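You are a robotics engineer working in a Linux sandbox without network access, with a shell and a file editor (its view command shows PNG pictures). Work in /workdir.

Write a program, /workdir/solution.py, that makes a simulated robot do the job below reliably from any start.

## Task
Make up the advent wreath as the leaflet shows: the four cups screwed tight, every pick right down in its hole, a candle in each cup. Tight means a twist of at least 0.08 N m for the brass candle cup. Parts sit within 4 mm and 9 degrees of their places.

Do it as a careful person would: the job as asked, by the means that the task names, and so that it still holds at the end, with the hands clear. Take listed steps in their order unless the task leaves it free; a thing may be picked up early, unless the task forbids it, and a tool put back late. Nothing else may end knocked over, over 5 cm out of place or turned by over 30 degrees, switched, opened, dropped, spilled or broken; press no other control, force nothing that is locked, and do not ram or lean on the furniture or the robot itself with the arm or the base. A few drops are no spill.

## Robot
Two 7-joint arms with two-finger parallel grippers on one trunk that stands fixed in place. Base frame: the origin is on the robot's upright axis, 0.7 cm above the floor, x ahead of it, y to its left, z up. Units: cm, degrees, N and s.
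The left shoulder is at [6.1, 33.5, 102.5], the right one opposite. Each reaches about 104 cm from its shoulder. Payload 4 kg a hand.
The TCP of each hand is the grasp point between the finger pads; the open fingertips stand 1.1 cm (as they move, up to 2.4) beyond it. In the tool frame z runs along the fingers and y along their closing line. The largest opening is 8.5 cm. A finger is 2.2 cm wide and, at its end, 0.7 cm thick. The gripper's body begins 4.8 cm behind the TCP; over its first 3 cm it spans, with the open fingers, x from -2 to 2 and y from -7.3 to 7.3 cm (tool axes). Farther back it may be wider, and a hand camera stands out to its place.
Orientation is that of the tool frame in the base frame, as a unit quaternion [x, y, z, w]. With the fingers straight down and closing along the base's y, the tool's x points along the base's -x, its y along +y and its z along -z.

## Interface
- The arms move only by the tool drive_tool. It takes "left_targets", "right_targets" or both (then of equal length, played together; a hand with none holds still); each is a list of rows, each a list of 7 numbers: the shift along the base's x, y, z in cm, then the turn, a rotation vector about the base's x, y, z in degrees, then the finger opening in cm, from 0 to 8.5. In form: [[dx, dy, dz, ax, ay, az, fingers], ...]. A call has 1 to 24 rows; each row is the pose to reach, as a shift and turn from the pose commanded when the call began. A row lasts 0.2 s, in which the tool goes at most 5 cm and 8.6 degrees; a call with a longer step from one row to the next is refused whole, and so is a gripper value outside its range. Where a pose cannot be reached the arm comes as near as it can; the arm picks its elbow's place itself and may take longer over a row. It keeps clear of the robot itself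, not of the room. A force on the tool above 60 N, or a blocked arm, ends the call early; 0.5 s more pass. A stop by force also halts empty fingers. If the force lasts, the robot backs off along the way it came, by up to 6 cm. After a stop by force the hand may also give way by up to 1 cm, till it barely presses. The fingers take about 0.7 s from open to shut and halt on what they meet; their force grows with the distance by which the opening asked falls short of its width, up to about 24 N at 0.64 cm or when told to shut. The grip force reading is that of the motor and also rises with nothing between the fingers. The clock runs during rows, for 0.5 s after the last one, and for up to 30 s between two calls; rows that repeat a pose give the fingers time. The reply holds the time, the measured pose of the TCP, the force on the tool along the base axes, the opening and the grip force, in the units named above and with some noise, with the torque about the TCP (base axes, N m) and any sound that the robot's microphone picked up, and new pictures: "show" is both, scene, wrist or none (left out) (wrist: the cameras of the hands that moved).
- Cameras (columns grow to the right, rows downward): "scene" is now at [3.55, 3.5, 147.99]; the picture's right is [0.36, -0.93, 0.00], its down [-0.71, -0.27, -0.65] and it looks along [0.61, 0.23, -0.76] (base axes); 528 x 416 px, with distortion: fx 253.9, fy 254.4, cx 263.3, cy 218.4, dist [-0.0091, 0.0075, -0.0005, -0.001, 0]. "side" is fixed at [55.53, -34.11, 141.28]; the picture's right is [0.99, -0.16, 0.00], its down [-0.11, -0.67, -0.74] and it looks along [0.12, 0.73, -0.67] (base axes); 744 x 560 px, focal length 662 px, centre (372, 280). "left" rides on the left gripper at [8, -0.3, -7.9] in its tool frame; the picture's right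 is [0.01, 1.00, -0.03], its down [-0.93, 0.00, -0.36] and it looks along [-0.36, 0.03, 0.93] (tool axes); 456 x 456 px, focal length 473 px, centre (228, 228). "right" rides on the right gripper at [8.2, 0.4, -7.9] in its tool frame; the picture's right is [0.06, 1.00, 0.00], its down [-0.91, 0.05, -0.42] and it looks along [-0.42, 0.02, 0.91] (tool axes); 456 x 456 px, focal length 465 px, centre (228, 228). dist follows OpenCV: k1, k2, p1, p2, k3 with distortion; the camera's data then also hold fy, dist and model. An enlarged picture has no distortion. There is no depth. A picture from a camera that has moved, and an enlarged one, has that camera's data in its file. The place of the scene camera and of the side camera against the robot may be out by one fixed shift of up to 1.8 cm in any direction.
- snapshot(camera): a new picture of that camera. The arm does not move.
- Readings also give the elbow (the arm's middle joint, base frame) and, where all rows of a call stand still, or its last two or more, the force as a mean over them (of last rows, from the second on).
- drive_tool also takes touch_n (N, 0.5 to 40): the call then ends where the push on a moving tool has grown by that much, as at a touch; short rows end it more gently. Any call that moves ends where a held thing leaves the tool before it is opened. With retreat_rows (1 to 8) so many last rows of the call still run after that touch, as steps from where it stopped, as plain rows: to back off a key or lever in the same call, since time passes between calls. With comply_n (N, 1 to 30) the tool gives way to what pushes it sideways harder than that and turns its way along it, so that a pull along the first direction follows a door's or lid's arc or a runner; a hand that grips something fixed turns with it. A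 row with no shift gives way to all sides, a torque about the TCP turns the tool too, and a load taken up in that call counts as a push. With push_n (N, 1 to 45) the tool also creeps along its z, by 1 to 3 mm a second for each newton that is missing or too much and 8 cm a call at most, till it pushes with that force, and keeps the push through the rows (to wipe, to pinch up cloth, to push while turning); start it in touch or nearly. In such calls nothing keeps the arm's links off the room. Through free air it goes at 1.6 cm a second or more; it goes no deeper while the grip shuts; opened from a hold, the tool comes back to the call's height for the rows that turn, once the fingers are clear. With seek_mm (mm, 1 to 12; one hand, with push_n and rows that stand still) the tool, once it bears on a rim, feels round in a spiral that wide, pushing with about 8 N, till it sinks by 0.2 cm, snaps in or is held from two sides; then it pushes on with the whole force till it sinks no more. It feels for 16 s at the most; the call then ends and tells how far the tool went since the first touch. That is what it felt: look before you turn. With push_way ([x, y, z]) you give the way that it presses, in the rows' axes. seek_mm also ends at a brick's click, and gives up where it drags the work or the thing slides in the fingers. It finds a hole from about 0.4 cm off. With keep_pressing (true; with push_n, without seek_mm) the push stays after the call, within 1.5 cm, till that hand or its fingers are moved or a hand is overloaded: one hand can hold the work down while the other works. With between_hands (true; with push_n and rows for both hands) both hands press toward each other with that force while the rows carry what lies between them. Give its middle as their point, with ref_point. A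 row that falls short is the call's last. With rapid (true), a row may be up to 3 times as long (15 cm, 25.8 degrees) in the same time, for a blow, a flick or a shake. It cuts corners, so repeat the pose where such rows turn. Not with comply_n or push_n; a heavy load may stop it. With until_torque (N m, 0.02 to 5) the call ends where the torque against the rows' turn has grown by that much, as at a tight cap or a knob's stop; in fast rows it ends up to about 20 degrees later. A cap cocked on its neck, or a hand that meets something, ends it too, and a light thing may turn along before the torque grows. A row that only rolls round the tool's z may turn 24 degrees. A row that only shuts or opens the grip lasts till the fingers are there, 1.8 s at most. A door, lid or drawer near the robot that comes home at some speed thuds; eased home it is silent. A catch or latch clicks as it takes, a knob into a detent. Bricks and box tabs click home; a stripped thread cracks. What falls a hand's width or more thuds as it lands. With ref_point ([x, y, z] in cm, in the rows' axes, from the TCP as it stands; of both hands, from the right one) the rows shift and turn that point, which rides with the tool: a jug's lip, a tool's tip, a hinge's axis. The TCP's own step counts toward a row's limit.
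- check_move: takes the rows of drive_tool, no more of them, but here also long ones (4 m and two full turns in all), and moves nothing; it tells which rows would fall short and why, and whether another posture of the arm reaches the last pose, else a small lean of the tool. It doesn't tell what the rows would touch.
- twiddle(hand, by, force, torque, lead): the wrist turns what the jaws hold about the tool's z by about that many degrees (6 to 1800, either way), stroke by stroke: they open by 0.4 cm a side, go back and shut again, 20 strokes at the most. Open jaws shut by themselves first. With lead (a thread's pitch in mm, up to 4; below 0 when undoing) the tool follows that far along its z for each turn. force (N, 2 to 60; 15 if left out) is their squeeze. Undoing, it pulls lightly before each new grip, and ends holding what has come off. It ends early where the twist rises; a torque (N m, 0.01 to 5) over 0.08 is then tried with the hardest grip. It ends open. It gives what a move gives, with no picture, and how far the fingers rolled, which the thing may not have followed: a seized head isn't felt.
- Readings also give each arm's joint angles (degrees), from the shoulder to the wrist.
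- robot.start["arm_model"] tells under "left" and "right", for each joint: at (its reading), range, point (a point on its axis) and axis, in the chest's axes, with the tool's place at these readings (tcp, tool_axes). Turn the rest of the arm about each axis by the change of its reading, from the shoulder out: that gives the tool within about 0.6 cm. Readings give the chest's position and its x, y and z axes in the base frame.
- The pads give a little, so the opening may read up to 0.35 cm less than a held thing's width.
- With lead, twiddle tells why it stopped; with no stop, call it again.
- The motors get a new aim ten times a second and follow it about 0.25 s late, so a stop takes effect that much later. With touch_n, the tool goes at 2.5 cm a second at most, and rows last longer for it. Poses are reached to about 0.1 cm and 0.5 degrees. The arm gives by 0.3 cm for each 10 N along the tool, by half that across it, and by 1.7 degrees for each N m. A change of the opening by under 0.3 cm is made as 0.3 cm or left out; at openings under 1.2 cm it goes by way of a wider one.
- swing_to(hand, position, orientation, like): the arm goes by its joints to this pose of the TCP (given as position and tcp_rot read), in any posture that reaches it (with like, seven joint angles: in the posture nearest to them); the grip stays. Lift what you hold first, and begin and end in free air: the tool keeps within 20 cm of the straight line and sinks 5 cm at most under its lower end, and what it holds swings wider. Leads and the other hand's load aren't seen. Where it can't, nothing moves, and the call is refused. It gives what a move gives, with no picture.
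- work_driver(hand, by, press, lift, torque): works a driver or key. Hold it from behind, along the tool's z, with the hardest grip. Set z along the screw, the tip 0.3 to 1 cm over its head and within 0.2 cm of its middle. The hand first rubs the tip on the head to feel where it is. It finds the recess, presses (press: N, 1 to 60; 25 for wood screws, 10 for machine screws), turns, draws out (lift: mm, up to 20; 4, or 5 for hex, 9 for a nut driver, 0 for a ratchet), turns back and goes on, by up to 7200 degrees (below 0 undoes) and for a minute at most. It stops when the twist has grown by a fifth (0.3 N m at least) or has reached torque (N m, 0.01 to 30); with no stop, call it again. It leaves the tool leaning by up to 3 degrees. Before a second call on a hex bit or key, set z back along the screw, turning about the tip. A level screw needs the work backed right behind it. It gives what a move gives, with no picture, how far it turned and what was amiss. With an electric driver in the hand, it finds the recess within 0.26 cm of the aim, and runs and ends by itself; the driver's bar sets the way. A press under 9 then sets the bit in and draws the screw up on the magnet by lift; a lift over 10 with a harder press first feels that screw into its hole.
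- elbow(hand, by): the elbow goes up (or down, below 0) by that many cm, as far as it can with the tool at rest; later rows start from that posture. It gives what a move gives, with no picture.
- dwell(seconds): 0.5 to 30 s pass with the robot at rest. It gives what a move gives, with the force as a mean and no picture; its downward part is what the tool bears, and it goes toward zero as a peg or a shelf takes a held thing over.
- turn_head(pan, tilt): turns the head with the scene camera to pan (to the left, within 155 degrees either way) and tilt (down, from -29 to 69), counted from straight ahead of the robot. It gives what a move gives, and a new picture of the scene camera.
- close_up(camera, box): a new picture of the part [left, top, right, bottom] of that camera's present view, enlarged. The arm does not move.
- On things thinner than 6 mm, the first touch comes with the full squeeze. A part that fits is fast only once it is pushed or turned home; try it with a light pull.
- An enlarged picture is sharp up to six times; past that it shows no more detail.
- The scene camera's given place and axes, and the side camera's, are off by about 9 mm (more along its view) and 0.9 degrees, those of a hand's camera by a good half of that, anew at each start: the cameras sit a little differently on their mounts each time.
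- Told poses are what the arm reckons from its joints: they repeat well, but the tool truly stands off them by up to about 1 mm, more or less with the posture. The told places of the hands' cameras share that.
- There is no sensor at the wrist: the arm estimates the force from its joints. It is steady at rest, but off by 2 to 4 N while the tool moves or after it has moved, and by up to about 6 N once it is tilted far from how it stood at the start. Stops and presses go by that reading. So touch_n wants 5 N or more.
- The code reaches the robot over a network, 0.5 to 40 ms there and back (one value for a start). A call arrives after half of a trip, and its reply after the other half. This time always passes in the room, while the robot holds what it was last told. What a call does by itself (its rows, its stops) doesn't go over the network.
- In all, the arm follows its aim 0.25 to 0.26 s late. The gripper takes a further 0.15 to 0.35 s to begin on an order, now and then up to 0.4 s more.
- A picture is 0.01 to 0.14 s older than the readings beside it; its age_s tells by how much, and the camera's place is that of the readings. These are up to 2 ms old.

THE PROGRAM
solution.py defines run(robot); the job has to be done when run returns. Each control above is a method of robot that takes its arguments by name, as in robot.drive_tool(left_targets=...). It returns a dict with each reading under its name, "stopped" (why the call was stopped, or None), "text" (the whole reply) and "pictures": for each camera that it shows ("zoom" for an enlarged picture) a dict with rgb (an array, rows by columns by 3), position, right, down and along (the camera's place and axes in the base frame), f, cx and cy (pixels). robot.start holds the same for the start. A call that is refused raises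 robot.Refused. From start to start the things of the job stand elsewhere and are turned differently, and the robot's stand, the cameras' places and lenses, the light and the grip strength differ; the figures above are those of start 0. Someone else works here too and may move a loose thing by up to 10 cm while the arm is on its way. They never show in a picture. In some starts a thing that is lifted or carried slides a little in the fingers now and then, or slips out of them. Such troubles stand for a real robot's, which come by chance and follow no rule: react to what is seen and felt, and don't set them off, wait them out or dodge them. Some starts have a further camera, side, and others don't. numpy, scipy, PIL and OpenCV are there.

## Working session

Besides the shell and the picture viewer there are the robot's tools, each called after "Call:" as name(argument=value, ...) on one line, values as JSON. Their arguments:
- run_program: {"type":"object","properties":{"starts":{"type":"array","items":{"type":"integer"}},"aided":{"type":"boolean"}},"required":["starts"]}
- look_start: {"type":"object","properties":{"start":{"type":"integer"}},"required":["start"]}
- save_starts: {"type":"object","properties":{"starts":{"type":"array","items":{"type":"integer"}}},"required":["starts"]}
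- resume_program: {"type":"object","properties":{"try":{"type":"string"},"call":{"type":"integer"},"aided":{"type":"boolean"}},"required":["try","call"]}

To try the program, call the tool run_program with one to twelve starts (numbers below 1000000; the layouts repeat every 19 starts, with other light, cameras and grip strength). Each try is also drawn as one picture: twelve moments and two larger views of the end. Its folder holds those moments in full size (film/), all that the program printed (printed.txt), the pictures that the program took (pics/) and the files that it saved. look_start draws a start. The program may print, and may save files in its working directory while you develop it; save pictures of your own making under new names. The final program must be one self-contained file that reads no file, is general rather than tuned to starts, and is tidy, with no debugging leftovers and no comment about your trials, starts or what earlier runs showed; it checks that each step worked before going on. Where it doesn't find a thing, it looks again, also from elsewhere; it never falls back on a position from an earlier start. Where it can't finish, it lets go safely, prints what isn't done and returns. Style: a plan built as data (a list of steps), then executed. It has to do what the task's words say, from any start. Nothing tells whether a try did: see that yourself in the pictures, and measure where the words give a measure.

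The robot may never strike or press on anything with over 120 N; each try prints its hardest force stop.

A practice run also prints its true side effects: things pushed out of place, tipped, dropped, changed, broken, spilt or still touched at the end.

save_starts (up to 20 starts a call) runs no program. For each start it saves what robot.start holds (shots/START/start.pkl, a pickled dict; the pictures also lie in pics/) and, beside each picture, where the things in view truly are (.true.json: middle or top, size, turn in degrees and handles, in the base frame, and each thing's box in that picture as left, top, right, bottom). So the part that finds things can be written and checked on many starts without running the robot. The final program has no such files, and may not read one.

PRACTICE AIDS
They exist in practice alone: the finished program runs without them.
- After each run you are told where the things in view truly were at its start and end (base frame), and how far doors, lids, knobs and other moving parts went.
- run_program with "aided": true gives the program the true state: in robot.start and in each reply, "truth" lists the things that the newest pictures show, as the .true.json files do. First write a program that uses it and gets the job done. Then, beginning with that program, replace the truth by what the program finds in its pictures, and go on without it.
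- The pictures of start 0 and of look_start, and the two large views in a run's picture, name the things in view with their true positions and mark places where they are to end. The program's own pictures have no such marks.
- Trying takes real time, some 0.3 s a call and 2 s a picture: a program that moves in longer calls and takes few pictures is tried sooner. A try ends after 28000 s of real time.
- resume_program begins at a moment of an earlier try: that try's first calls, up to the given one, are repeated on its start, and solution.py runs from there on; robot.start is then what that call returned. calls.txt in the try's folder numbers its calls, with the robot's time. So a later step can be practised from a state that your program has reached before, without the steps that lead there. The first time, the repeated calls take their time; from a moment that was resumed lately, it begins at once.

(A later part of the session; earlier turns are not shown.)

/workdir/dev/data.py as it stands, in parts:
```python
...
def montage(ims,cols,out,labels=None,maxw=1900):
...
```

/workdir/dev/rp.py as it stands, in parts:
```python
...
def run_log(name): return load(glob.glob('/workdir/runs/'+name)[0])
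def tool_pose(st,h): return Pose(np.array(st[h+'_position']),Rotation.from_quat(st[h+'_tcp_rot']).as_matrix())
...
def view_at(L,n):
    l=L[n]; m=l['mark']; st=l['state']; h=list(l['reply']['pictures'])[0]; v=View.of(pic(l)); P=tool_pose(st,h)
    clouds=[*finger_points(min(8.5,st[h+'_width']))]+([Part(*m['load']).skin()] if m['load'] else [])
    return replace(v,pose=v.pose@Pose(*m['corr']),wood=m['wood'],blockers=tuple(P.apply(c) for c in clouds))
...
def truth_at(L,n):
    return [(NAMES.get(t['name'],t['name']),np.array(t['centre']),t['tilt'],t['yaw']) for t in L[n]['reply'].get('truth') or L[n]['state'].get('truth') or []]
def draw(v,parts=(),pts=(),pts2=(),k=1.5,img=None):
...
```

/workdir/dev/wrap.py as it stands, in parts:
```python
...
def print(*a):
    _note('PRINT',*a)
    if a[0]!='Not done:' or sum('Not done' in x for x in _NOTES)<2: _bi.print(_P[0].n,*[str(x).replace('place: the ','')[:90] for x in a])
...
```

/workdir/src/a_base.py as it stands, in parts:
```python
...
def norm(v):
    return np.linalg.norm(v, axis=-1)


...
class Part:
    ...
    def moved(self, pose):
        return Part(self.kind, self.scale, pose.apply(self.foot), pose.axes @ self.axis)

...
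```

```bash
cd /workdir && cat src/d_grips.py; cat dev/ti.py dev/tf.py
```

```text
# ---------------------------------------------------------------- grips, strokes and viewpoints
LEAST_TURNING, MOST_TURNING = 720, 2200     # a cup gets tight somewhere between these
PROOF_ANGLE = 45                            # one and a half of its facets


@dataclass(frozen=True)
class Transfer:
    """A way to take a part with one hand and to bring it to its goal."""
    cost: float
    arm: Arm
    take: Pose
    give: Pose
    width: float
    goal: Part


def by_flange(part, tilt):
    """Fingers that come from a cup's underside can only take it by its flange."""
    return part.kind == "cup" and abs(tilt) > 115


def grip_pose(part, azimuth, tilt):
    """The tool holding the part, with its fingers leaning by the tilt from the part's axis."""
    axes = turn(swing(UP, part.axis)) @ tool_axes(azimuth, tilt)
    point, inset = part.middle, 1.3 if part.kind == "candle" else 1.0
    if part.kind == "cup":
        inset = 0.7
        over_flange = 0 if by_flange(part, tilt) else 0.2 + abs(part.axis @ axes) @ [1.1, 0, inset]
        point = part.at(FLANGE_HEIGHT) + over_flange * part.axis
    fingertip = point[2] + inset * axes[2, 2] - 1.1 * abs(axes[2, 0])
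    off_ground = 0 if part.upright else max(0, part.lowest + 0.35 - fingertip)
    return Pose(point + off_ground * UP - axes[:, 2] * (fingertip_reach(part.width) - inset), axes)


def room_for(bench, poses, opening):
    """The room round the hand as it comes down to each of the poses."""
    points = np.array([pose.apply(hand_points(opening)) for pose in poses])
    return bench.clearance(np.hstack([points, points + 2 * UP]))


def crampedness(room):
    return 60 * max(0, 0.8 - room) ** 2 if room > -0.1 else np.inf


def best_grip(bench, arm, part, tilt, opening):
    """The cost and the pose of the handiest grip with that tilt."""
    first, step = (bench.slice.yaw, 9) if abs(part.axis[2]) > 0.8 else (azimuth_of(part.axis), 180)
    poses = [grip_pose(part, first + angle, tilt) for angle in range(0, 360, step)]
    options = [(max(arm.strain(pose), arm.strain(pose.shifted(6 * UP))), pose) for pose in poses]
    best = (np.inf, None)
    for strain, pose in sorted(options, key=lambda option: option[0]):
        if strain >= best[0]:
            break
        cost = strain + crampedness(room_for(bench, [pose], opening)[0])
        if cost < best[0]:
            best = (cost, pose)
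    return best


def plan_transfer(bench, arms, part, goal, tilts=range(-55, 56, 5)):
    """The handiest way to bring the part to its goal, or None."""
    best = None
    if bench.clearance(goal.skin() + 2.2 * UP * goal.upright) < -0.3:
        return None
    for tilt, arm in product(sorted(tilts, key=abs), arms):
        base = (tilt / 28) ** 2 * (1 if tilt >= 0 else 2) * goal.upright
        if best and base > best.cost:
            continue
        width = 2 * part.radius if by_flange(part, tilt) else part.width
        taking, take = best_grip(bench, arm, part, tilt, width + part.leeway)
        giving, give = best_grip(bench, arm, goal, tilt, width + 1.0) if take else (0, None)
        if give and not (best and best.cost < base + taking + giving):
            best = Transfer(base + taking + giving, arm, take, give, width, goal)
    return best


def plan_regrip(bench, arms, part, goal):
    """A way to put the part down so that it can then be brought to its goal, or None."""
    axes = [UP] if part.kind in ("cup", "candle") else []
    lean = next(rest for rest in SHAPES[part.kind].rests
                if angle_between(part.axis, UP) - rest < 112)
    lying = turn(lean * np.cross(UP, circle(1.0, 12))) @ UP
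    axes += sorted(lying, key=lambda axis: axis @ goal.foot)
    for axis, spot in product(axes, bench.free_spots()):
        rest = replace(part, axis=axis).put_on(spot)
        first = plan_transfer(bench, arms, part, rest, range(-170, 171, 10))
        if first and plan_transfer(bench, arms, rest, goal):
            return first
    return None


def loose_grip(part, point, axes):
    """The tool with these axes round that point of the part, and the width that it closes on."""
    across, along, _ = ((part.skin(24) - point) @ axes).T
    ends = np.percentile(along[abs(across) < 1.4], [0, 100])
    width = np.ptp(ends)
    pose = Pose(point + axes @ [0, ends.mean(), 1.0 - fingertip_reach(width)], axes)
    too_low = part.lowest + 0.3 - pose.apply(finger_points(width))[..., 2].min()
    return pose.shifted(np.clip(too_low, 0, 0.6) * UP), width


def plan_rescue(bench, arms, part):
    """A way to lift a fallen part out of a tight spot, closing on it in any direction, or None.

    It is put down with its top toward the robot, as far as that can be done."""
    if part.upright:
        return None
    rests = []
    for spot, angle in product(bench.free_spots(), range(-180, 180, 30)):
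        rest = replace(part, axis=turn(angle * UP) @ part.axis).put_on(spot)
        if part.distance(spot) > 2 and bench.clearance(rest.skin()) > 0.3:
            rests.append((10 + 10 * rest.axis[:2] @ unit(spot[:2]), angle, rest))
    rests.sort(key=lambda option: option[0])
    best = None
    for point, azimuth, lean in product(part.anchors, range(0, 360, 15),
                                        [0 * UP, *circle(12, 6), *circle(26, 12), *circle(40, 12)]):
        take, width = loose_grip(part, point, turn(lean) @ tool_axes(azimuth))
        arm = min(arms, key=lambda arm: arm.strain(take))
        cost = arm.strain(take) + 3 * width
        if cost > (best.cost if best else 50) or width > 1.6 * part.width:
            continue
        cost += crampedness(room_for(bench, [take], width + part.leeway)[0])
        for askew, angle, rest in rests:
            if cost + askew >= (best.cost if best else np.inf):
                break
            give = take.turned(angle * UP, part.foot).shifted(rest.foot - part.foot)
            total = (cost + askew + arm.strain(give)
                     + crampedness(room_for(bench, [give], width + 1)[0]))
            if total < (best.cost if best else np.inf):
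                best = Transfer(total, arm, take, give, width, rest)
    return best


def plan_handling(bench, arms, part, goal):
    """The part's next move toward its goal, by the first arm if it can, or None."""
    bench = bench.without(part)
    return (plan_transfer(bench, arms[:1], part, goal) or plan_transfer(bench, arms[1:], part, goal)
            or plan_regrip(bench, arms, part, goal) or plan_rescue(bench, arms, part))


@dataclass
class Strokes:
    """Turns a cup clockwise about its own axis, whichever way the fingers lean."""
    arm: Arm
    cup: Part
    start: Pose
    sweep: float            # of one stroke
    turned: float = 0.0     # since the cup was set on its stud
    angle: float = 0.0      # within the present stroke
    idle_twists: list = field(default_factory=list)     # torque readings with no load

    def pose(self, angle, lift=0.0):
        sunk = min(THREAD_PITCH * self.turned / 360, THREAD_LENGTH)
        return self.start.turned(-angle * UP, self.cup.foot).shifted((lift - sunk) * UP)

    def arc(self, end, lift=0.0):
        pace = 120 / max(15, self.start.lean)
        count = int(np.ceil(abs(end - self.angle) / pace))
        return [self.pose(angle, lift) for angle in np.linspace(self.angle, end, count + 1)]

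    def turn_to(self, end, **options):
        arm = self.arm
        arm.follow(self.arc(end) + [self.pose(end)], **options)
        now = arm.lean_and_twist(self.start)[1] - arm.lean_and_twist(arm.aim)[1]
        self.turned, self.angle = self.turned + max(now - self.angle, 1), now
        if arm.width < 0.75 * self.cup.width:
            raise Setback("the fingers have slipped off the cup")

    def regrip(self):
        self.arm.fingers(self.cup.width + 2.0)
        self.arm.follow(self.arc(0, lift=0.4) + 2 * [self.pose(0)])
        self.arm.fingers(0)
        self.angle = 0.0

    def stands_fast(self):
        """Twists on in small steps, and tells whether the cup withstands that.

        A tight cup pries the jaws apart with its facets, which takes about 0.2 N m,
        or else it resists with so much that the noisy torque reading is sure to show it."""
        arm, narrowest, idle, loads = self.arm, self.arm.width, np.median(self.idle_twists), []
        for angle in np.arange(self.angle + 5, self.sweep + 1, 5):
            self.turn_to(angle)
            narrowest = min(narrowest, arm.width)
            loads.append(arm.twist - idle)
            if arm.width > narrowest + 0.06 or sum(loads[-3:]) > 1:
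                return True
            if 5 * len(loads) >= PROOF_ANGLE and sum(loads[-2:]) < 0.3:
                break
        self.idle_twists += list(idle + loads)
        return False

    def run_down(self):
        while self.turned < MOST_TURNING:
            nearly_down = self.turned >= LEAST_TURNING
            if self.sweep - self.angle < (PROOF_ANGLE if nearly_down else 15):
                self.regrip()
            self.idle_twists.append(self.arm.twist)
            if nearly_down and self.stands_fast():
                return
            self.turn_to(self.sweep, until_torque=0.2 if nearly_down else 0.35)
            if self.turned < LEAST_TURNING:
                self.idle_twists.append(self.arm.twist)
        raise Setback("the cup does not get tight")


def plan_strokes(bench, arms, cup):
    """The strokes with the widest sweep and the least lean that there is room for."""
    bench, options = bench.without(cup), []
    for arm, tilt in product(arms, range(0, 46, 5)):
        widest = 130 if tilt <= 10 else 70
        angles = np.arange(-widest, widest + 1, 10.0)
        poses = [grip_pose(cup, arm.bearing(cup.foot) + angle, tilt) for angle in angles]
        free = room_for(bench, poses, cup.width + 2.0) > 0.4
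        free &= [np.isfinite(arm.strain(pose.shifted(2 * unit(pose.wrist - arm.shoulder))))
                 and np.isfinite(arm.strain(pose.shifted(5 * UP))) for pose in poses]
        start = angles[~free & (angles >= 0)].min(initial=widest + 10) - 10
        end = angles[~free & (angles <= 0)].max(initial=-widest - 10) + 10
        if start - end > PROOF_ANGLE:
            cost = 600 / (start - end) + (tilt / 20) ** 2
            options.append((cost, Strokes(arm, cup, poses[list(angles).index(start)], start - end)))
    if not options:
        raise Setback("there is no room to turn the cup")
    return min(options, key=lambda option: option[0])[1]


def first_clear(bench, arm, options, room):
    """The clear poses among the (cost, pose) options, the cheapest first."""
    for cost, pose in sorted(options, key=lambda option: option[0]):
        if np.isfinite(cost) and bench.clearance(pose.apply(arm.bulk())) > room:
            yield pose


def plan_view(bench, arm, target, distance, other=None):
    """A pose from which the hand looks down at the target; well apart from the other view."""
    options = []
    for aside, tilt, roll in product(range(-60, 61, 30), range(-16, 57, 8), range(-90, 91, 45)):
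        pose = arm.viewpoint(target, distance, tool_axes(arm.bearing(target) + aside, tilt, roll))
        way = arm.camera(pose).axes[:, 2]
        cost = (angle_between(way, -UP) / (25 if other else 10)) ** 2 + 0.5 * arm.strain(pose)
        if other:
            cost += ((angle_between(way, other.pose.axes[:, 2]) - 32) / 7) ** 2
        options.append((cost, pose))
    return next(first_clear(bench, arm, options, 2.0), None)


def plan_sighting(bench, arm, pose, target):
    """A pose near this one from which the camera sees the target past the held part, or None."""
    options = []
    for offset in product(range(-3, 7, 3), range(-6, 7, 2), range(6, 23, 2)):
        there = Pose(target - pose.axes @ offset, pose.axes)
        way = there.place - pose.place
        options.append((way[2] + 0.3 * norm(way), arm.leaned_into_reach(there, target)))
    for there in first_clear(bench, arm, options, 1.2):
        view = arm.view_from(there)
        if (angle_between(view.pose.place - target, UP) < 50 and np.isfinite(arm.strain(there))
                and view.shows(target + np.vstack([circle(2.4, 8), circle(1, 4)])).all()):
            return there
    return None


class Search:
    """Keeps the odds of where a seat truly is, as an offset from where it was seen."""

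    def __init__(self, along, lever):
        """A part that swings in the fingers takes its foot along that way, by that lever."""
        cells = np.mgrid[-1.2:1.21:0.04, -1.2:1.21:0.04].T
        self.offsets = np.dstack([cells, np.zeros(cells.shape[:2])])
        local = self.offsets @ np.array([along, np.cross(UP, along)]).T
        self.odds = sum(share / np.prod(spread) * np.exp(-0.5 * norm(local / spread) ** 2)
                        for share, spread in ((0.7, (0.12, 0.1)), (0.15, (0.3, 0.3)),
                                              (0.15, (0.15 + 0.06 * lever, 0.12))))

    def likeliest(self):
        catch = blurred(self.odds, 1.5)
        return self.offsets[np.unravel_index(catch.argmax(), catch.shape)]

    def missed(self, offset):
        self.odds *= 1 - 0.9 * np.exp(-(norm((self.offsets - offset)[..., :2]) / 0.11) ** 3)

from rp import *
for d in sorted(glob.glob('/workdir/runs/'+sys.argv[1])):
    L=load(d); cur=[]; least=int(sys.argv[2]) if len(sys.argv)>2 else 4; counts=[]
    for n,l in enumerate(L+[dict(stack=[],args={})]):
        if 'insert' in l['stack']:
            if 'touch_n' in l['args'] and l['mark']['load']: cur.append(n)
        elif cur:
            m=L[cur[0]]['mark']; h=m['arm']; load_=Part(*m['load']); b=bench_at(L,cur[0]); f0=load_.moved(tool_pose(L[cur[0]]['state'],h)).foot
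            seat=min((s for s in CUPS+PICKS+CANDLES if s.kind==load_.kind),key=lambda s:norm((b.slice.seated(s).foot-f0)[:2])); g=b.slice.seated(seat)
            counts.append(f'{load_.kind[:3]}{len(cur)}')
            if len(cur)>=least:
                P=tool_pose(L[cur[0]-1]['state'],h); T=[t for t in truth_at(L,cur[0]-1) if t[0]==load_.kind and norm(t[1]-P.place)<5]
                print(d[-11:],cur[0],seat,'tilt %.0f'%angle_between(P.axes[:,2],-UP),'in-hand err',[(t[1]-load_.moved(P).at(LEN[load_.kind]/2),t[2]) for t in T])
                print('   ',' '.join('(%.2f %.2f %.2f)'%tuple(load_.moved(tool_pose(L[k]['state'],h)).foot-g.foot-UP*seat.depth*g.scale) for k in (cur if len(cur)<=16 else cur[:12]+cur[-4:])))
            cur=[]
    print(d[-11:],' '.join(counts))
"""tf.py RUN kind a b : inspect results and plans beside the truth"""
from rp import *
import re
run,kind,a,b=sys.argv[1],sys.argv[2],int(sys.argv[3]),int(sys.argv[4]); L=run_log(run); print('==',run)
for s in open(glob.glob('/workdir/runs/'+run)[0]+'/notes.txt'):
    w=s.split()
    if not w or not w[0].isdigit() or not a<=int(w[0])<=b: continue
    n=int(w[0]); res=re.sub(r' calls.*','',s.split('->')[-1].strip()) if '->' in s else 'FAILED'
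    if w[2]=='inspect': print(n,'insp',res,'| true',[t[1:] for t in truth_at(L,n) if t[0]==kind and t[2]>8])
    elif w[2] in('plan_regrip','plan_rescue'): print(n,'  ',w[2],res[:90])
    elif w[2]=='take': print(n,'   take',s[s.index('T('):].split(' calls')[0].strip()[:110])
    elif w[2] in('PRINT','SLIDE','DROP'): print(n,'  ',*w[2:])
```

```bash
cd /workdir && cut -c1-230 runs/025_start104/notes.txt | sed -n '120,145p'; cd dev; python3 ti.py '025_start104' 4;  python3 ti.py '025_start102' 4; python3 ti.py '025_start87' 6
```

```text
 655 1366.9 inspect ( cone[76.18 46.41 75.01]) -> cone[76.13 46.04 75.45]  calls 4 cpu 1.2
 662 1377.4 slippage (  cone[76.12 46.06 78.92]) -> 0.00  calls 0 cpu 0.0
 662 1377.4 take ( cone[76.13 46.04 75.45] T(0.4 left [75.91 45.99 80.69]l10@12c12 [69.34 23.82 83.05]l10@-15c-15)) -> None left w 1.06 calls 7 cpu 0.1
 664 1380.1 slippage (  cone[65.56 24.8  82.01]) -> 0.00  calls 0 cpu 0.0
 664 1380.1 relocate (  [69.57 23.76 79.89] 2) -> True slice [72.78 23.99 79.89] 3.3 1.034 calls 0 cpu 0.3
 666 1381.9 slippage (  cone[69.62 23.84 81.88]) -> 0.00  calls 0 cpu 0.0
 769 1628.1 insert ( the cone at 180 degrees ) FAILED
 769 1628.1 place ( the cone at 180 degrees) FAILED
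 769 1628.1 PRINT place: the cone at 180 degrees does not go in
 774 1639.0 put_down ( [75.93 46.01 80.67]l10@12c12 [58.28 30.86 79.93]l10@12c12 [63.29 11.07 79.93]l10@12c12 [56.78 25.55 79.93]l10@12c12 [59.45 15.02 79.93]l10@12c12 [57.19 20.05 79.93]l10@12c12) -> None  calls 4 cpu 0.0
 777 1646.5 relocate (  [72.78 23.99 79.89] 15) -> True slice [72.78 23.96 79.89] 3.3 1.034 calls 0 cpu 0.2
 779 1648.6 recover () -> None  calls 10 cpu 1.1
 783 1654.5 inspect ( cone[76.21 46.01 76.29]) FAILED
 783 1654.5 place ( the cone at 180 degrees) FAILED
 783 1654.5 PRINT place: the cone is no longer where it was
 786 1662.9 relocate (  [72.78 23.96 79.89] 15) -> True slice [72.76 23.95 79.89] 3.3 1.034 calls 0 cpu 0.3
 788 1665.7 recover () -> None  calls 5 cpu 1.8
 792 1671.7 inspect ( cone[82.57 38.33 76.64]<94@100) -> cone[82.59 38.36 76.57]<95@101  calls 4 cpu 2.0
 792 1671.7 plan_regrip ( (left right) cone[82.59 38.36 76.57]<95@101 cone[69.55 23.76 77.82]) -> None  calls 0 cpu 2.0
 792 1671.7 plan_rescue ( (left right) cone[82.59 38.36 76.57]<95@101) -> None  calls 0 cpu 0.7
 792 1671.7 place ( the cone at 180 degrees) FAILED
 792 1671.7 PRINT place: there is no way to grip the cone
 795 1683.3 relocate (  [72.76 23.95 79.89] 15) -> True slice [72.77 23.94 79.89] 3.3 1.034 calls 0 cpu 0.2
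 797 1686.1 recover () -> None  calls 5 cpu 2.3
 801 1691.9 inspect ( cone[82.59 38.36 76.57]<95@101) -> cone[82.6  38.32 76.2 ]<90@101  calls 4 cpu 1.5
 801 1691.9 plan_regrip ( (left right) cone[82.6  38.32 76.2 ]<90@101 cone[69.57 23.76 77.82]) -> None  calls 0 cpu 1.6
25_start104 87 the cup at -45 degrees tilt 15 in-hand err [(array([0.18, 0.03, 0.14]), 0)]
    (-0.10 -0.54 -0.08) (-0.01 -0.60 -0.10) (-0.02 -0.05 -0.57) (-0.02 -0.04 -0.57)
25_start104 206 the cup at 45 degrees tilt 10 in-hand err [(array([0.1 , 0.03, 0.28]), 0)]
    (-0.07 -0.58 -0.13) (-0.08 -0.58 -0.13) (0.00 0.04 -0.61) (0.00 0.04 -0.61)
25_start104 313 the cup at -135 degrees tilt 0 in-hand err [(array([ 0.09, -0.03,  0.27]), 0)]
    (-0.15 -0.50 -0.09) (-0.15 -0.50 -0.09) (-0.01 0.00 -0.60) (-0.00 0.00 -0.60)
25_start104 407 the cup at 135 degrees tilt 5 in-hand err []
    (-0.02 -0.54 -0.03) (0.06 -0.49 -0.08) (0.01 -0.16 -0.17) (0.00 -0.15 -0.15) (-0.00 -0.06 -0.01) (-0.02 0.15 0.31) (0.10 -0.01 0.08) (-0.16 -0.04 -0.10) (-0.12 -0.07 -0.11) (0.12 -0.17 -0.19) (0.18 -0.01 0.11) (-0.06 0.29 0.44) (-0.32 0.10 -0.14) (0.46 -0.09 -0.26) (0.27 -0.32 -0.04) (-0.51 0.11 -0.21)
25_start104 568 the cup at 135 degrees tilt 0 in-hand err []
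    (-0.00 -0.64 0.28) (-0.00 0.09 0.29) (-0.00 -0.05 -0.13) (0.04 -0.03 -0.21)
25_start104 643 the cone at 0 degrees tilt 10 in-hand err [(array([ 0.14, -0.02,  0.19]), 1)]
    (-0.01 -0.55 -0.06) (0.03 -0.54 -0.06) (0.00 -0.03 -0.73) (-0.02 -0.02 -2.13)
25_start104 668 the cone at 180 degrees tilt 10 in-hand err [(array([0.07, 0.01, 0.01]), 0)]
    (-0.14 -0.55 0.11) (0.16 -0.66 -0.00) (0.05 0.05 -0.03) (-0.06 -0.01 -0.01) (0.11 -0.14 -0.04) (-0.05 0.10 -0.09) (0.16 -0.04 -0.14) (-0.03 -0.06 -0.19) (-0.24 0.04 -0.23) (-0.05 -0.11 -0.22) (0.20 0.18 -0.25) (-0.13 0.16 -0.27) (0.33 0.24 -0.75) (-0.59 0.10 -0.81) (0.62 -0.05 -0.83) (0.43 -0.25 -0.82)
25_start104 cup4 cup4 cup4 cup52 cup4 con4 con52
25_start102 60 the cup at -45 degrees tilt 20 in-hand err [(array([ 0.08,  0.05, -0.07]), 0)]
    (0.25 -0.52 -0.03) (0.25 -0.53 -0.04) (-0.04 0.03 -0.10) (0.15 -0.02 -0.04) (-0.08 -0.07 -0.51) (-0.08 -0.08 -0.52)
25_start102 173 the cup at 45 degrees tilt 15 in-hand err [(array([ 0.01, -0.05,  0.2 ]), 0)]
    (-0.11 -0.53 -0.09) (-0.14 -0.55 -0.25) (-0.03 -0.06 -0.36) (0.08 0.03 -0.26) (-0.10 0.11 -0.26) (0.10 -0.12 -0.26) (-0.16 -0.06 -0.66) (-0.15 -0.03 -0.76)
25_start102 272 the cup at -135 degrees tilt 10 in-hand err []
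    (0.29 -0.50 -0.06) (0.27 -0.51 -0.06) (-0.05 -0.05 -0.52) (-0.04 -0.05 -0.52)
25_start102 343 the cup at 135 degrees tilt 5 in-hand err [(array([ 0.12, -0.08,  0.3 ]), 0)]
    (-0.26 -0.49 -0.16) (-0.22 -0.50 -0.35) (0.01 -0.03 -0.35) (-0.06 0.07 -0.76) (-0.07 0.11 -0.84)
25_start102 416 the cone at 0 degrees tilt 15 in-hand err [(array([-0.01,  0.06,  0.06]), 1)]
    (-0.38 -0.39 -0.16) (-0.41 -0.39 -0.16) (-0.00 0.02 -0.15) (0.08 -0.07 -0.32) (-0.15 0.05 -0.15) (0.08 0.15 -0.17) (-0.01 -0.06 -0.53) (-0.13 0.11 -0.15) (0.13 0.00 -0.21) (0.02 -0.10 -0.54) (-0.19 -0.19 -0.17) (0.15 -0.16 -0.16) (0.28 -0.56 -0.16) (-0.01 -0.48 -0.16) (0.51 -0.27 -0.17) (0.35 0.25 -0.16)
25_start102 544 the cone at 0 degrees tilt 15 in-hand err [(array([ 0.07, -0.04,  0.19]), 3)]
    (-0.34 -0.35 -0.23) (-0.34 -0.35 -0.25) (0.05 -0.05 -0.25) (-0.09 0.09 -0.90) (-0.06 0.07 -2.12)
25_start102 571 the cone at 180 degrees tilt 10 in-hand err [(array([ 0.01, -0.05,  0.23]), 2)]
    (-0.33 -0.44 -0.17) (-0.34 -0.45 -0.35) (0.06 -0.02 -0.98) (0.08 0.00 -2.18)
25_start102 596 the ball at -90 degrees tilt 15 in-hand err [(array([ 0.05, -0.13,  0.24]), 1)]
    (-0.50 -0.14 -0.14) (-0.50 -0.29 -0.36) (0.06 0.01 -0.35) (-0.11 0.01 -1.03) (-0.12 -0.01 -2.21)
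25_start102 623 the ball at 90 degrees tilt 5 in-hand err [(array([ 0.05, -0.08,  0.06]), 3)]
    (0.21 -0.57 -0.16) (0.21 -0.56 -0.16) (0.06 0.00 -0.16) (-0.09 -0.04 -0.17) (-0.05 0.11 -0.86) (-0.07 0.09 -1.59)
25_start102 661 the boxwood at 0 degrees tilt 25 in-hand err [(array([-0.07,  0.  , -0.21]), 0)]
    (-0.21 -0.50 0.13) (-0.18 -0.49 0.13) (-0.01 -0.03 -0.48) (-0.02 -0.01 -1.72)
25_start102 687 the boxwood at 90 degrees tilt 25 in-hand err [(array([ 0.09,  0.15, -0.22]), 1)]
    (0.49 -0.23 0.15) (0.52 -0.22 0.15) (-0.05 0.06 -0.42) (-0.09 0.07 -1.72)
25_start102 712 the boxwood at -90 degrees tilt 25 in-hand err [(array([ 0.02,  0.02, -0.26]), 0)]
    (-0.16 -0.50 0.24) (-0.16 -0.55 0.26) (-0.01 0.03 -0.43) (-0.05 0.03 -1.60)
25_start102 737 the boxwood at 180 degrees tilt 35 in-hand err [(array([-0.09,  0.11,  0.  ]), 3)]
    (0.16 -0.50 -0.08) (0.16 -0.51 -0.08) (0.03 0.07 -0.08) (-0.06 -0.08 -0.67) (-0.02 -0.04 -1.85)
25_start102 765 the candle at -45 degrees tilt 25 in-hand err [(array([ 0.02,  0.03, -0.01]), 0)]
    (-0.27 -0.46 2.90) (-0.22 -0.45 1.19) (-0.20 -0.48 -0.03) (-0.16 -0.51 -0.02) (0.06 -0.01 -1.03) (0.07 -0.01 -1.86)
25_start102 792 the candle at 45 degrees tilt 15 in-hand err [(array([-0.  ,  0.01,  0.09]), 0)]
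    (-0.16 -0.57 2.79) (-0.15 -0.54 1.10) (-0.11 -0.55 -0.16) (-0.13 -0.55 -0.16) (0.02 -0.02 -1.11) (0.01 -0.01 -2.01)
25_start102 819 the candle at -135 degrees tilt 15 in-hand err [(array([ 0.05, -0.03,  0.02]), 0)]
    (-0.21 -0.47 2.85) (-0.23 -0.49 1.19) (-0.15 -0.50 -0.13) (-0.12 -0.50 -0.14) (-0.05 0.00 -1.04) (-0.02 0.00 -1.98)
25_start102 846 the candle at 135 degrees tilt 10 in-hand err [(array([-0.03, -0.02, -0.04]), 0)]
    (-0.28 -0.48 2.87) (-0.29 -0.46 1.18) (-0.20 -0.44 -0.05) (-0.05 -0.02 -0.04) (0.19 -0.04 -0.96) (0.18 -0.02 -1.91)
25_start102 cup6 cup8 cup4 cup5 con52 con5 con4 bal5 bal6 box4 box4 box4 box5 can6 can6 can6 can6
025_start87 312 the cup at -135 degrees tilt 5 in-hand err []
    (-0.13 -0.54 -0.19) (-0.10 -0.54 -0.40) (-0.03 -0.05 -0.40) (0.17 0.10 -0.42) (-0.04 0.09 -0.57) (0.09 0.03 -0.23) (-0.12 -0.05 -0.05) (0.09 -0.16 -0.09) (-0.20 0.08 -0.07) (0.19 -0.02 -0.08) (-0.05 0.13 -0.59) (-0.05 0.13 -0.59)
025_start87 394 the cup at 135 degrees tilt 0 in-hand err [(array([0.34, 0.07, 0.33]), 0)]
    (-0.08 -0.53 -0.14) (-0.05 -0.54 -0.51) (-0.01 -0.00 -0.65) (0.14 0.02 -0.50) (-0.10 0.08 -1.01) (-0.10 0.07 -1.01)
025_start87 562 the ball at 90 degrees tilt 5 in-hand err [(array([0.21, 0.06, 0.3 ]), 4)]
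    (-0.02 -0.52 -0.15) (0.02 -0.54 -0.38) (-0.07 0.03 -0.41) (0.06 -0.02 -0.43) (-0.09 -0.13 -0.41) (0.10 0.08 -0.42) (-0.13 0.02 -0.39) (0.19 -0.08 -0.39) (0.01 0.17 -0.42) (0.03 -0.18 -0.41) (-0.21 -0.04 -0.40) (0.27 0.10 -0.44) (-0.22 -0.20 -0.91) (0.12 0.21 -0.92) (-0.38 0.09 -0.96) (-0.41 0.15 -2.85)
025_start87 659 the ball at 90 degrees tilt 45 in-hand err [(array([0.1 , 0.49, 0.12]), 1)]
    (0.55 0.02 -0.11) (0.58 0.00 -0.23) (0.01 -0.02 -0.22) (0.01 0.12 -0.21) (-0.01 -0.12 -0.25) (-0.13 0.02 -0.23) (0.06 -0.01 -0.24) (0.18 -0.16 -0.22) (0.12 0.13 -0.23) (-0.12 -0.16 -0.20) (-0.08 0.19 -0.22) (0.01 -0.28 -0.21) (-0.34 -0.01 -0.24) (0.40 -0.08 -0.22) (0.03 -0.63 -0.95) (0.02 -0.64 -2.31)
025_start87 753 the boxwood at 0 degrees tilt 25 in-hand err [(array([0.2 , 0.15, 0.14]), 1)]
    (-0.31 -0.48 -0.19) (-0.24 -0.48 -0.21) (-0.06 0.03 -0.21) (0.05 -0.06 -0.24) (0.13 0.08 -0.22) (-0.02 0.12 0.20) (-0.06 -0.15 -0.85) (-0.08 -0.14 -1.88)
025_start87 871 the candle at -45 degrees tilt 25 in-hand err [(array([0.26, 0.17, 0.15]), 0)]
    (-0.14 -0.50 2.80) (-0.15 -0.48 1.18) (-0.14 -0.56 -0.25) (-0.14 -0.55 -0.26) (-0.07 0.01 -0.27) (0.07 0.01 -0.26) (0.01 -0.16 -1.23) (-0.00 -0.15 -2.35)
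025_start87 902 the candle at 45 degrees tilt 20 in-hand err [(array([0.31, 0.14, 0.29]), 0)]
    (-0.06 -0.53 2.76) (-0.10 -0.52 1.14) (-0.06 -0.50 -0.33) (-0.13 -0.49 -0.33) (-0.01 -0.06 -1.21) (-0.05 -0.07 -2.36)
025_start87 929 the candle at -135 degrees tilt 10 in-hand err [(array([0.21, 0.04, 0.14]), 0)]
    (-0.13 -0.54 2.84) (-0.14 -0.54 1.19) (-0.14 -0.51 -0.27) (-0.15 -0.52 -0.27) (-0.02 0.00 -1.18) (-0.00 0.02 -2.35)
025_start87 956 the candle at 135 degrees tilt 5 in-hand err [(array([0.21, 0.1 , 0.37]), 1)]
    (-0.15 -0.56 2.81) (-0.06 -0.57 1.14) (-0.08 -0.50 -0.40) (-0.08 -0.51 -0.40) (0.01 -0.02 -1.42) (0.04 -0.08 -2.48)
025_start87 cup5 cup4 cup12 cup6 con4 con4 bal4 bal30 bal34 box8 box3 box4 box5 can8 can6 can6 can6
```

```bash
cd /workdir && cat > dev/tc.py <<'E'
"""tc.py RUN a b : calls with forces"""
from rp import *
np.set_printoptions(precision=2,suppress=True,linewidth=200)
L=run_log(sys.argv[1]); a,b=int(sys.argv[2]),int(sys.argv[3])
for n in range(a,b+1):
    l=L[n]; m=l['mark']; h=m['arm']; st=l['state']; P=tool_pose(st,h); ld=m['load'] and Part(*m['load'])
    T=[t[1:] for t in truth_at(L,n) if ld and t[0]==ld.kind and norm(t[1]-P.place)<6] if l['name']=='snapshot' else ''
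    print(n,l['stack'][-2:-1],len(l['args'].get(h+'_targets',[])),l['args'].get('touch_n',''),P.place,ld and ld.moved(P).foot,'F',st[h+'_ft_force'],'w',st[h+'_width'],st[h+'_grip_force'],(l['reply'].get('stopped') or '')[:60],T)
E
cd dev && python3 tc.py 025_start104 658 690 | cut -c1-220; python3 tc.py 025_start104 768 780 | cut -c1-220
```

```text
658 ['feel'] 10 6 [75.93 46.01 80.68] None F [-1.2, 0.7, 0.8] w 4.62 0.0  
659 ['fingers'] 1  [75.93 46.01 80.67] None F [-1.2, 0.7, 0.9] w 3.23 19.9  
660 ['look'] 0  [75.93 46.01 80.67] [76.13 46.05 75.45] F [-1.2, 0.7, 0.9] w 3.23 19.9  [(array([76.2, 46.1, 78.6]), 0, 139.0)]
661 ['move'] 6  [75.92 46.02 84.14] [76.12 46.06 78.92] F [0.6, 1.3, -0.4] w 3.23 19.6  
662 ['look'] 0  [75.92 46.02 84.14] [76.12 46.06 78.92] F [0.6, 1.3, -0.4] w 3.23 19.6  [(array([76.2, 46.1, 82.1]), 0, 139.0)]
663 ['move'] 10  [65.38 24.87 87.23] [65.56 24.8  82.01] F [-0.6, 1.1, 0.5] w 3.23 20.4  
664 ['look'] 0  [65.38 24.87 87.23] [65.56 24.8  82.01] F [-0.6, 1.1, 0.5] w 3.23 20.4  [(array([65.6, 24.8, 85.2]), 0, 112.0)]
665 ['move'] 4  [69.41 23.88 87.1 ] [69.62 23.84 81.88] F [0.7, 2.1, -0.7] w 3.23 19.5  
666 ['look'] 0  [69.41 23.88 87.1 ] [69.62 23.84 81.88] F [0.7, 2.1, -0.7] w 3.23 19.5  [(array([69.7, 23.8, 85. ]), 0, 112.0)]
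667 ['move'] 3  [69.23 23.34 86.55] [69.44 23.3  81.33] F [-1.9, 2.5, 0.5] w 3.23 19.9  
668 ['feel'] 24 6 [69.25 23.32 85.21] [69.44 23.25 79.99] F [-1.1, 1.0, 4.9] w 3.23 20.1  
669 ['feel'] 14 6 [69.49 23.22 85.1 ] [69.74 23.14 79.88] F [-1.1, 2.2, 0.4] w 3.23 20.3 stopped in row 13 (left hand): the force on the tool changed 
670 ['move'] 3  [69.39 23.84 85.51] [69.58 23.78 80.29] F [1.9, 0.8, -0.2] w 3.23 19.9  
671 ['feel'] 16 6 [69.45 23.9  85.07] [69.63 23.85 79.85] F [-0.9, 0.9, 0.7] w 3.23 20.1 stopped in row 14 (left hand): the force on the tool changed 
672 ['move'] 3  [69.22 23.83 85.49] [69.42 23.78 80.27] F [-0.1, 2.0, 0.1] w 3.23 19.9  
673 ['feel'] 15 6 [69.3  23.83 85.09] [69.52 23.8  79.87] F [-0.8, 1.7, 2.2] w 3.2 19.6 stopped in row 12 (left hand): the force on the tool changed 
674 ['move'] 3  [69.46 23.73 85.48] [69.64 23.67 80.26] F [-0.4, 1.0, 0.7] w 3.2 20.0  
675 ['feel'] 15 6 [69.51 23.72 85.06] [69.69 23.66 79.84] F [-1.9, 1.0, 2.3] w 3.2 19.5 stopped in row 13 (left hand): the force on the tool changed 
676 ['move'] 3  [69.16 23.91 85.49] [69.36 23.86 80.27] F [-0.3, 1.2, 1.0] w 3.2 19.6  
677 ['feel'] 16 6 [69.3  23.96 85.01] [69.53 23.91 79.79] F [-1.5, 1.6, 0.0] w 3.16 20.3 stopped in row 16 (left hand): the force on the tool changed 
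678 ['move'] 3  [69.53 23.9  85.42] [69.7  23.87 80.2 ] F [-2.6, 0.5, 0.3] w 3.16 20.0  
679 ['feel'] 15 6 [69.56 23.83 84.96] [69.74 23.76 79.74] F [-1.3, 2.6, 0.7] w 3.16 20.1 stopped in row 15 (left hand): the force on the tool changed 
680 ['move'] 3  [69.3  23.83 85.48] [69.49 23.77 80.26] F [-0.4, 2.2, 1.1] w 3.16 19.3  
681 ['feel'] 16 6 [69.33 23.81 84.91] [69.55 23.75 79.69] F [-2.3, 1.7, 1.3] w 3.09 19.4 stopped in row 16 (left hand): the force on the tool changed 
682 ['move'] 3  [69.12 23.83 85.45] [69.31 23.79 80.23] F [-1.2, 1.8, -0.9] w 3.09 19.8  
683 ['feel'] 15 6 [69.15 23.86 84.87] [69.34 23.84 79.65] F [-0.3, 3.4, 1.3] w 3.03 19.9 stopped in row 14 (left hand): the force on the tool changed 
684 ['move'] 3  [69.28 23.83 85.5 ] [69.44 23.74 80.28] F [-1.4, 1.7, -0.1] w 3.03 19.3  
685 ['feel'] 16 6 [69.32 23.77 84.88] [69.53 23.7  79.66] F [-0.1, 0.4, 1.8] w 3.03 19.9 stopped in row 16 (left hand): the force on the tool changed 
686 ['move'] 3  [69.58 23.94 85.39] [69.77 23.91 80.17] F [-0.1, 0.2, -0.6] w 3.03 19.7  
687 ['feel'] 15 6 [69.59 24.02 84.85] [69.78 23.98 79.63] F [-0.8, 2.0, 4.8] w 3.03 19.9  
688 ['move'] 3  [69.17 23.98 85.49] [69.36 23.94 80.27] F [-2.6, 0.1, -0.8] w 3.03 19.2  
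689 ['feel'] 17 6 [69.25 24.01 84.83] [69.45 23.96 79.61] F [-1.2, 2.2, 0.9] w 3.03 19.7 stopped in row 16 (left hand): the force on the tool changed 
690 ['move'] 3  [69.16 23.8  85.41] [69.36 23.75 80.19] F [-1.1, 0.8, 0.8] w 3.03 19.4  
768 ['move'] 3  [69.8  23.65 85.08] [70.02 23.62 79.86] F [-0.6, 2.0, 0.1] w 3.03 20.1  
769 ['feel'] 16 6 [69.83 23.61 84.28] [70.01 23.55 79.06] F [-1.3, 1.0, 4.5] w 3.03 19.7  
770 ['move'] 5  [69.83 23.59 87.3 ] [70.02 23.53 82.08] F [-1.6, 2.5, 0.6] w 3.03 19.6  
771 ['move'] 9  [75.91 46.08 83.63] [76.1  46.12 78.41] F [-0.3, -0.2, -0.5] w 3.03 19.6  
772 ['feel'] 24 6 [76.02 45.97 81.51] [76.21 46.01 76.29] F [-0.9, 1.7, 1.0] w 3.03 19.3 stopped in row 19 (left hand): the force on the tool changed 
773 ['fingers'] 1  [76.02 45.97 81.51] None F [-0.7, 1.7, 0.7] w 4.05 0.0  
774 ['move'] 4  [75.96 46.   87.05] None F [-0.5, 0.6, -1.0] w 4.05 0.1  
775 ['move'] 17  [ 36.26  33.46 105.47] None F [0.3, 1.6, 0.5] w 4.05 0.0  
776 ['move'] 11  [ 67.81  26.44 103.68] None F [-1.0, 1.8, 0.2] w 8.53 0.0  
777 ['look'] 0  [ 67.81  26.44 103.68] None F [-1.0, 1.8, 0.2] w 8.53 0.0  []
778 ['move'] 4  [ 64.73  26.41 107.74] None F [-1.1, 1.4, 0.6] w 8.53 0.1  
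779 ['look'] 0  [ 64.73  26.41 107.74] None F [-1.1, 1.4, 0.6] w 8.53 0.1  []
780 ['move'] 11  [71.1  46.36 94.11] None F [0.8, -0.6, 0.9] w 8.53 0.1  
```

```bash
cd /workdir && cat > dev/t_held.py <<'E'
from rp import *
ims=[];labs=[]
for run in sys.argv[1:]:
    L=run_log(run)
    for n,l in enumerate(L):
        if l['name']=='snapshot' and 'insert' in l['stack'] and l['mark']['load'][0] in('cone','ball','boxwood'):
            v=view_at(L,n); P=tool_pose(l['state'],l['mark']['arm']); p=Part(*l['mark']['load']).moved(P)
            im=draw(replace(v,blockers=()),pts2=[p.foot],k=1.0)[150:,80:380]
            ims.append(im); labs.append(f'{run[-3:]} {n} l{P.lean:.0f}')
montage(ims[:24],6,'/workdir/v/h.png',labs[:24])
E
cd dev && python3 t_held.py 025_start104 025_start102 025_start87
```

```text
(no output)
```

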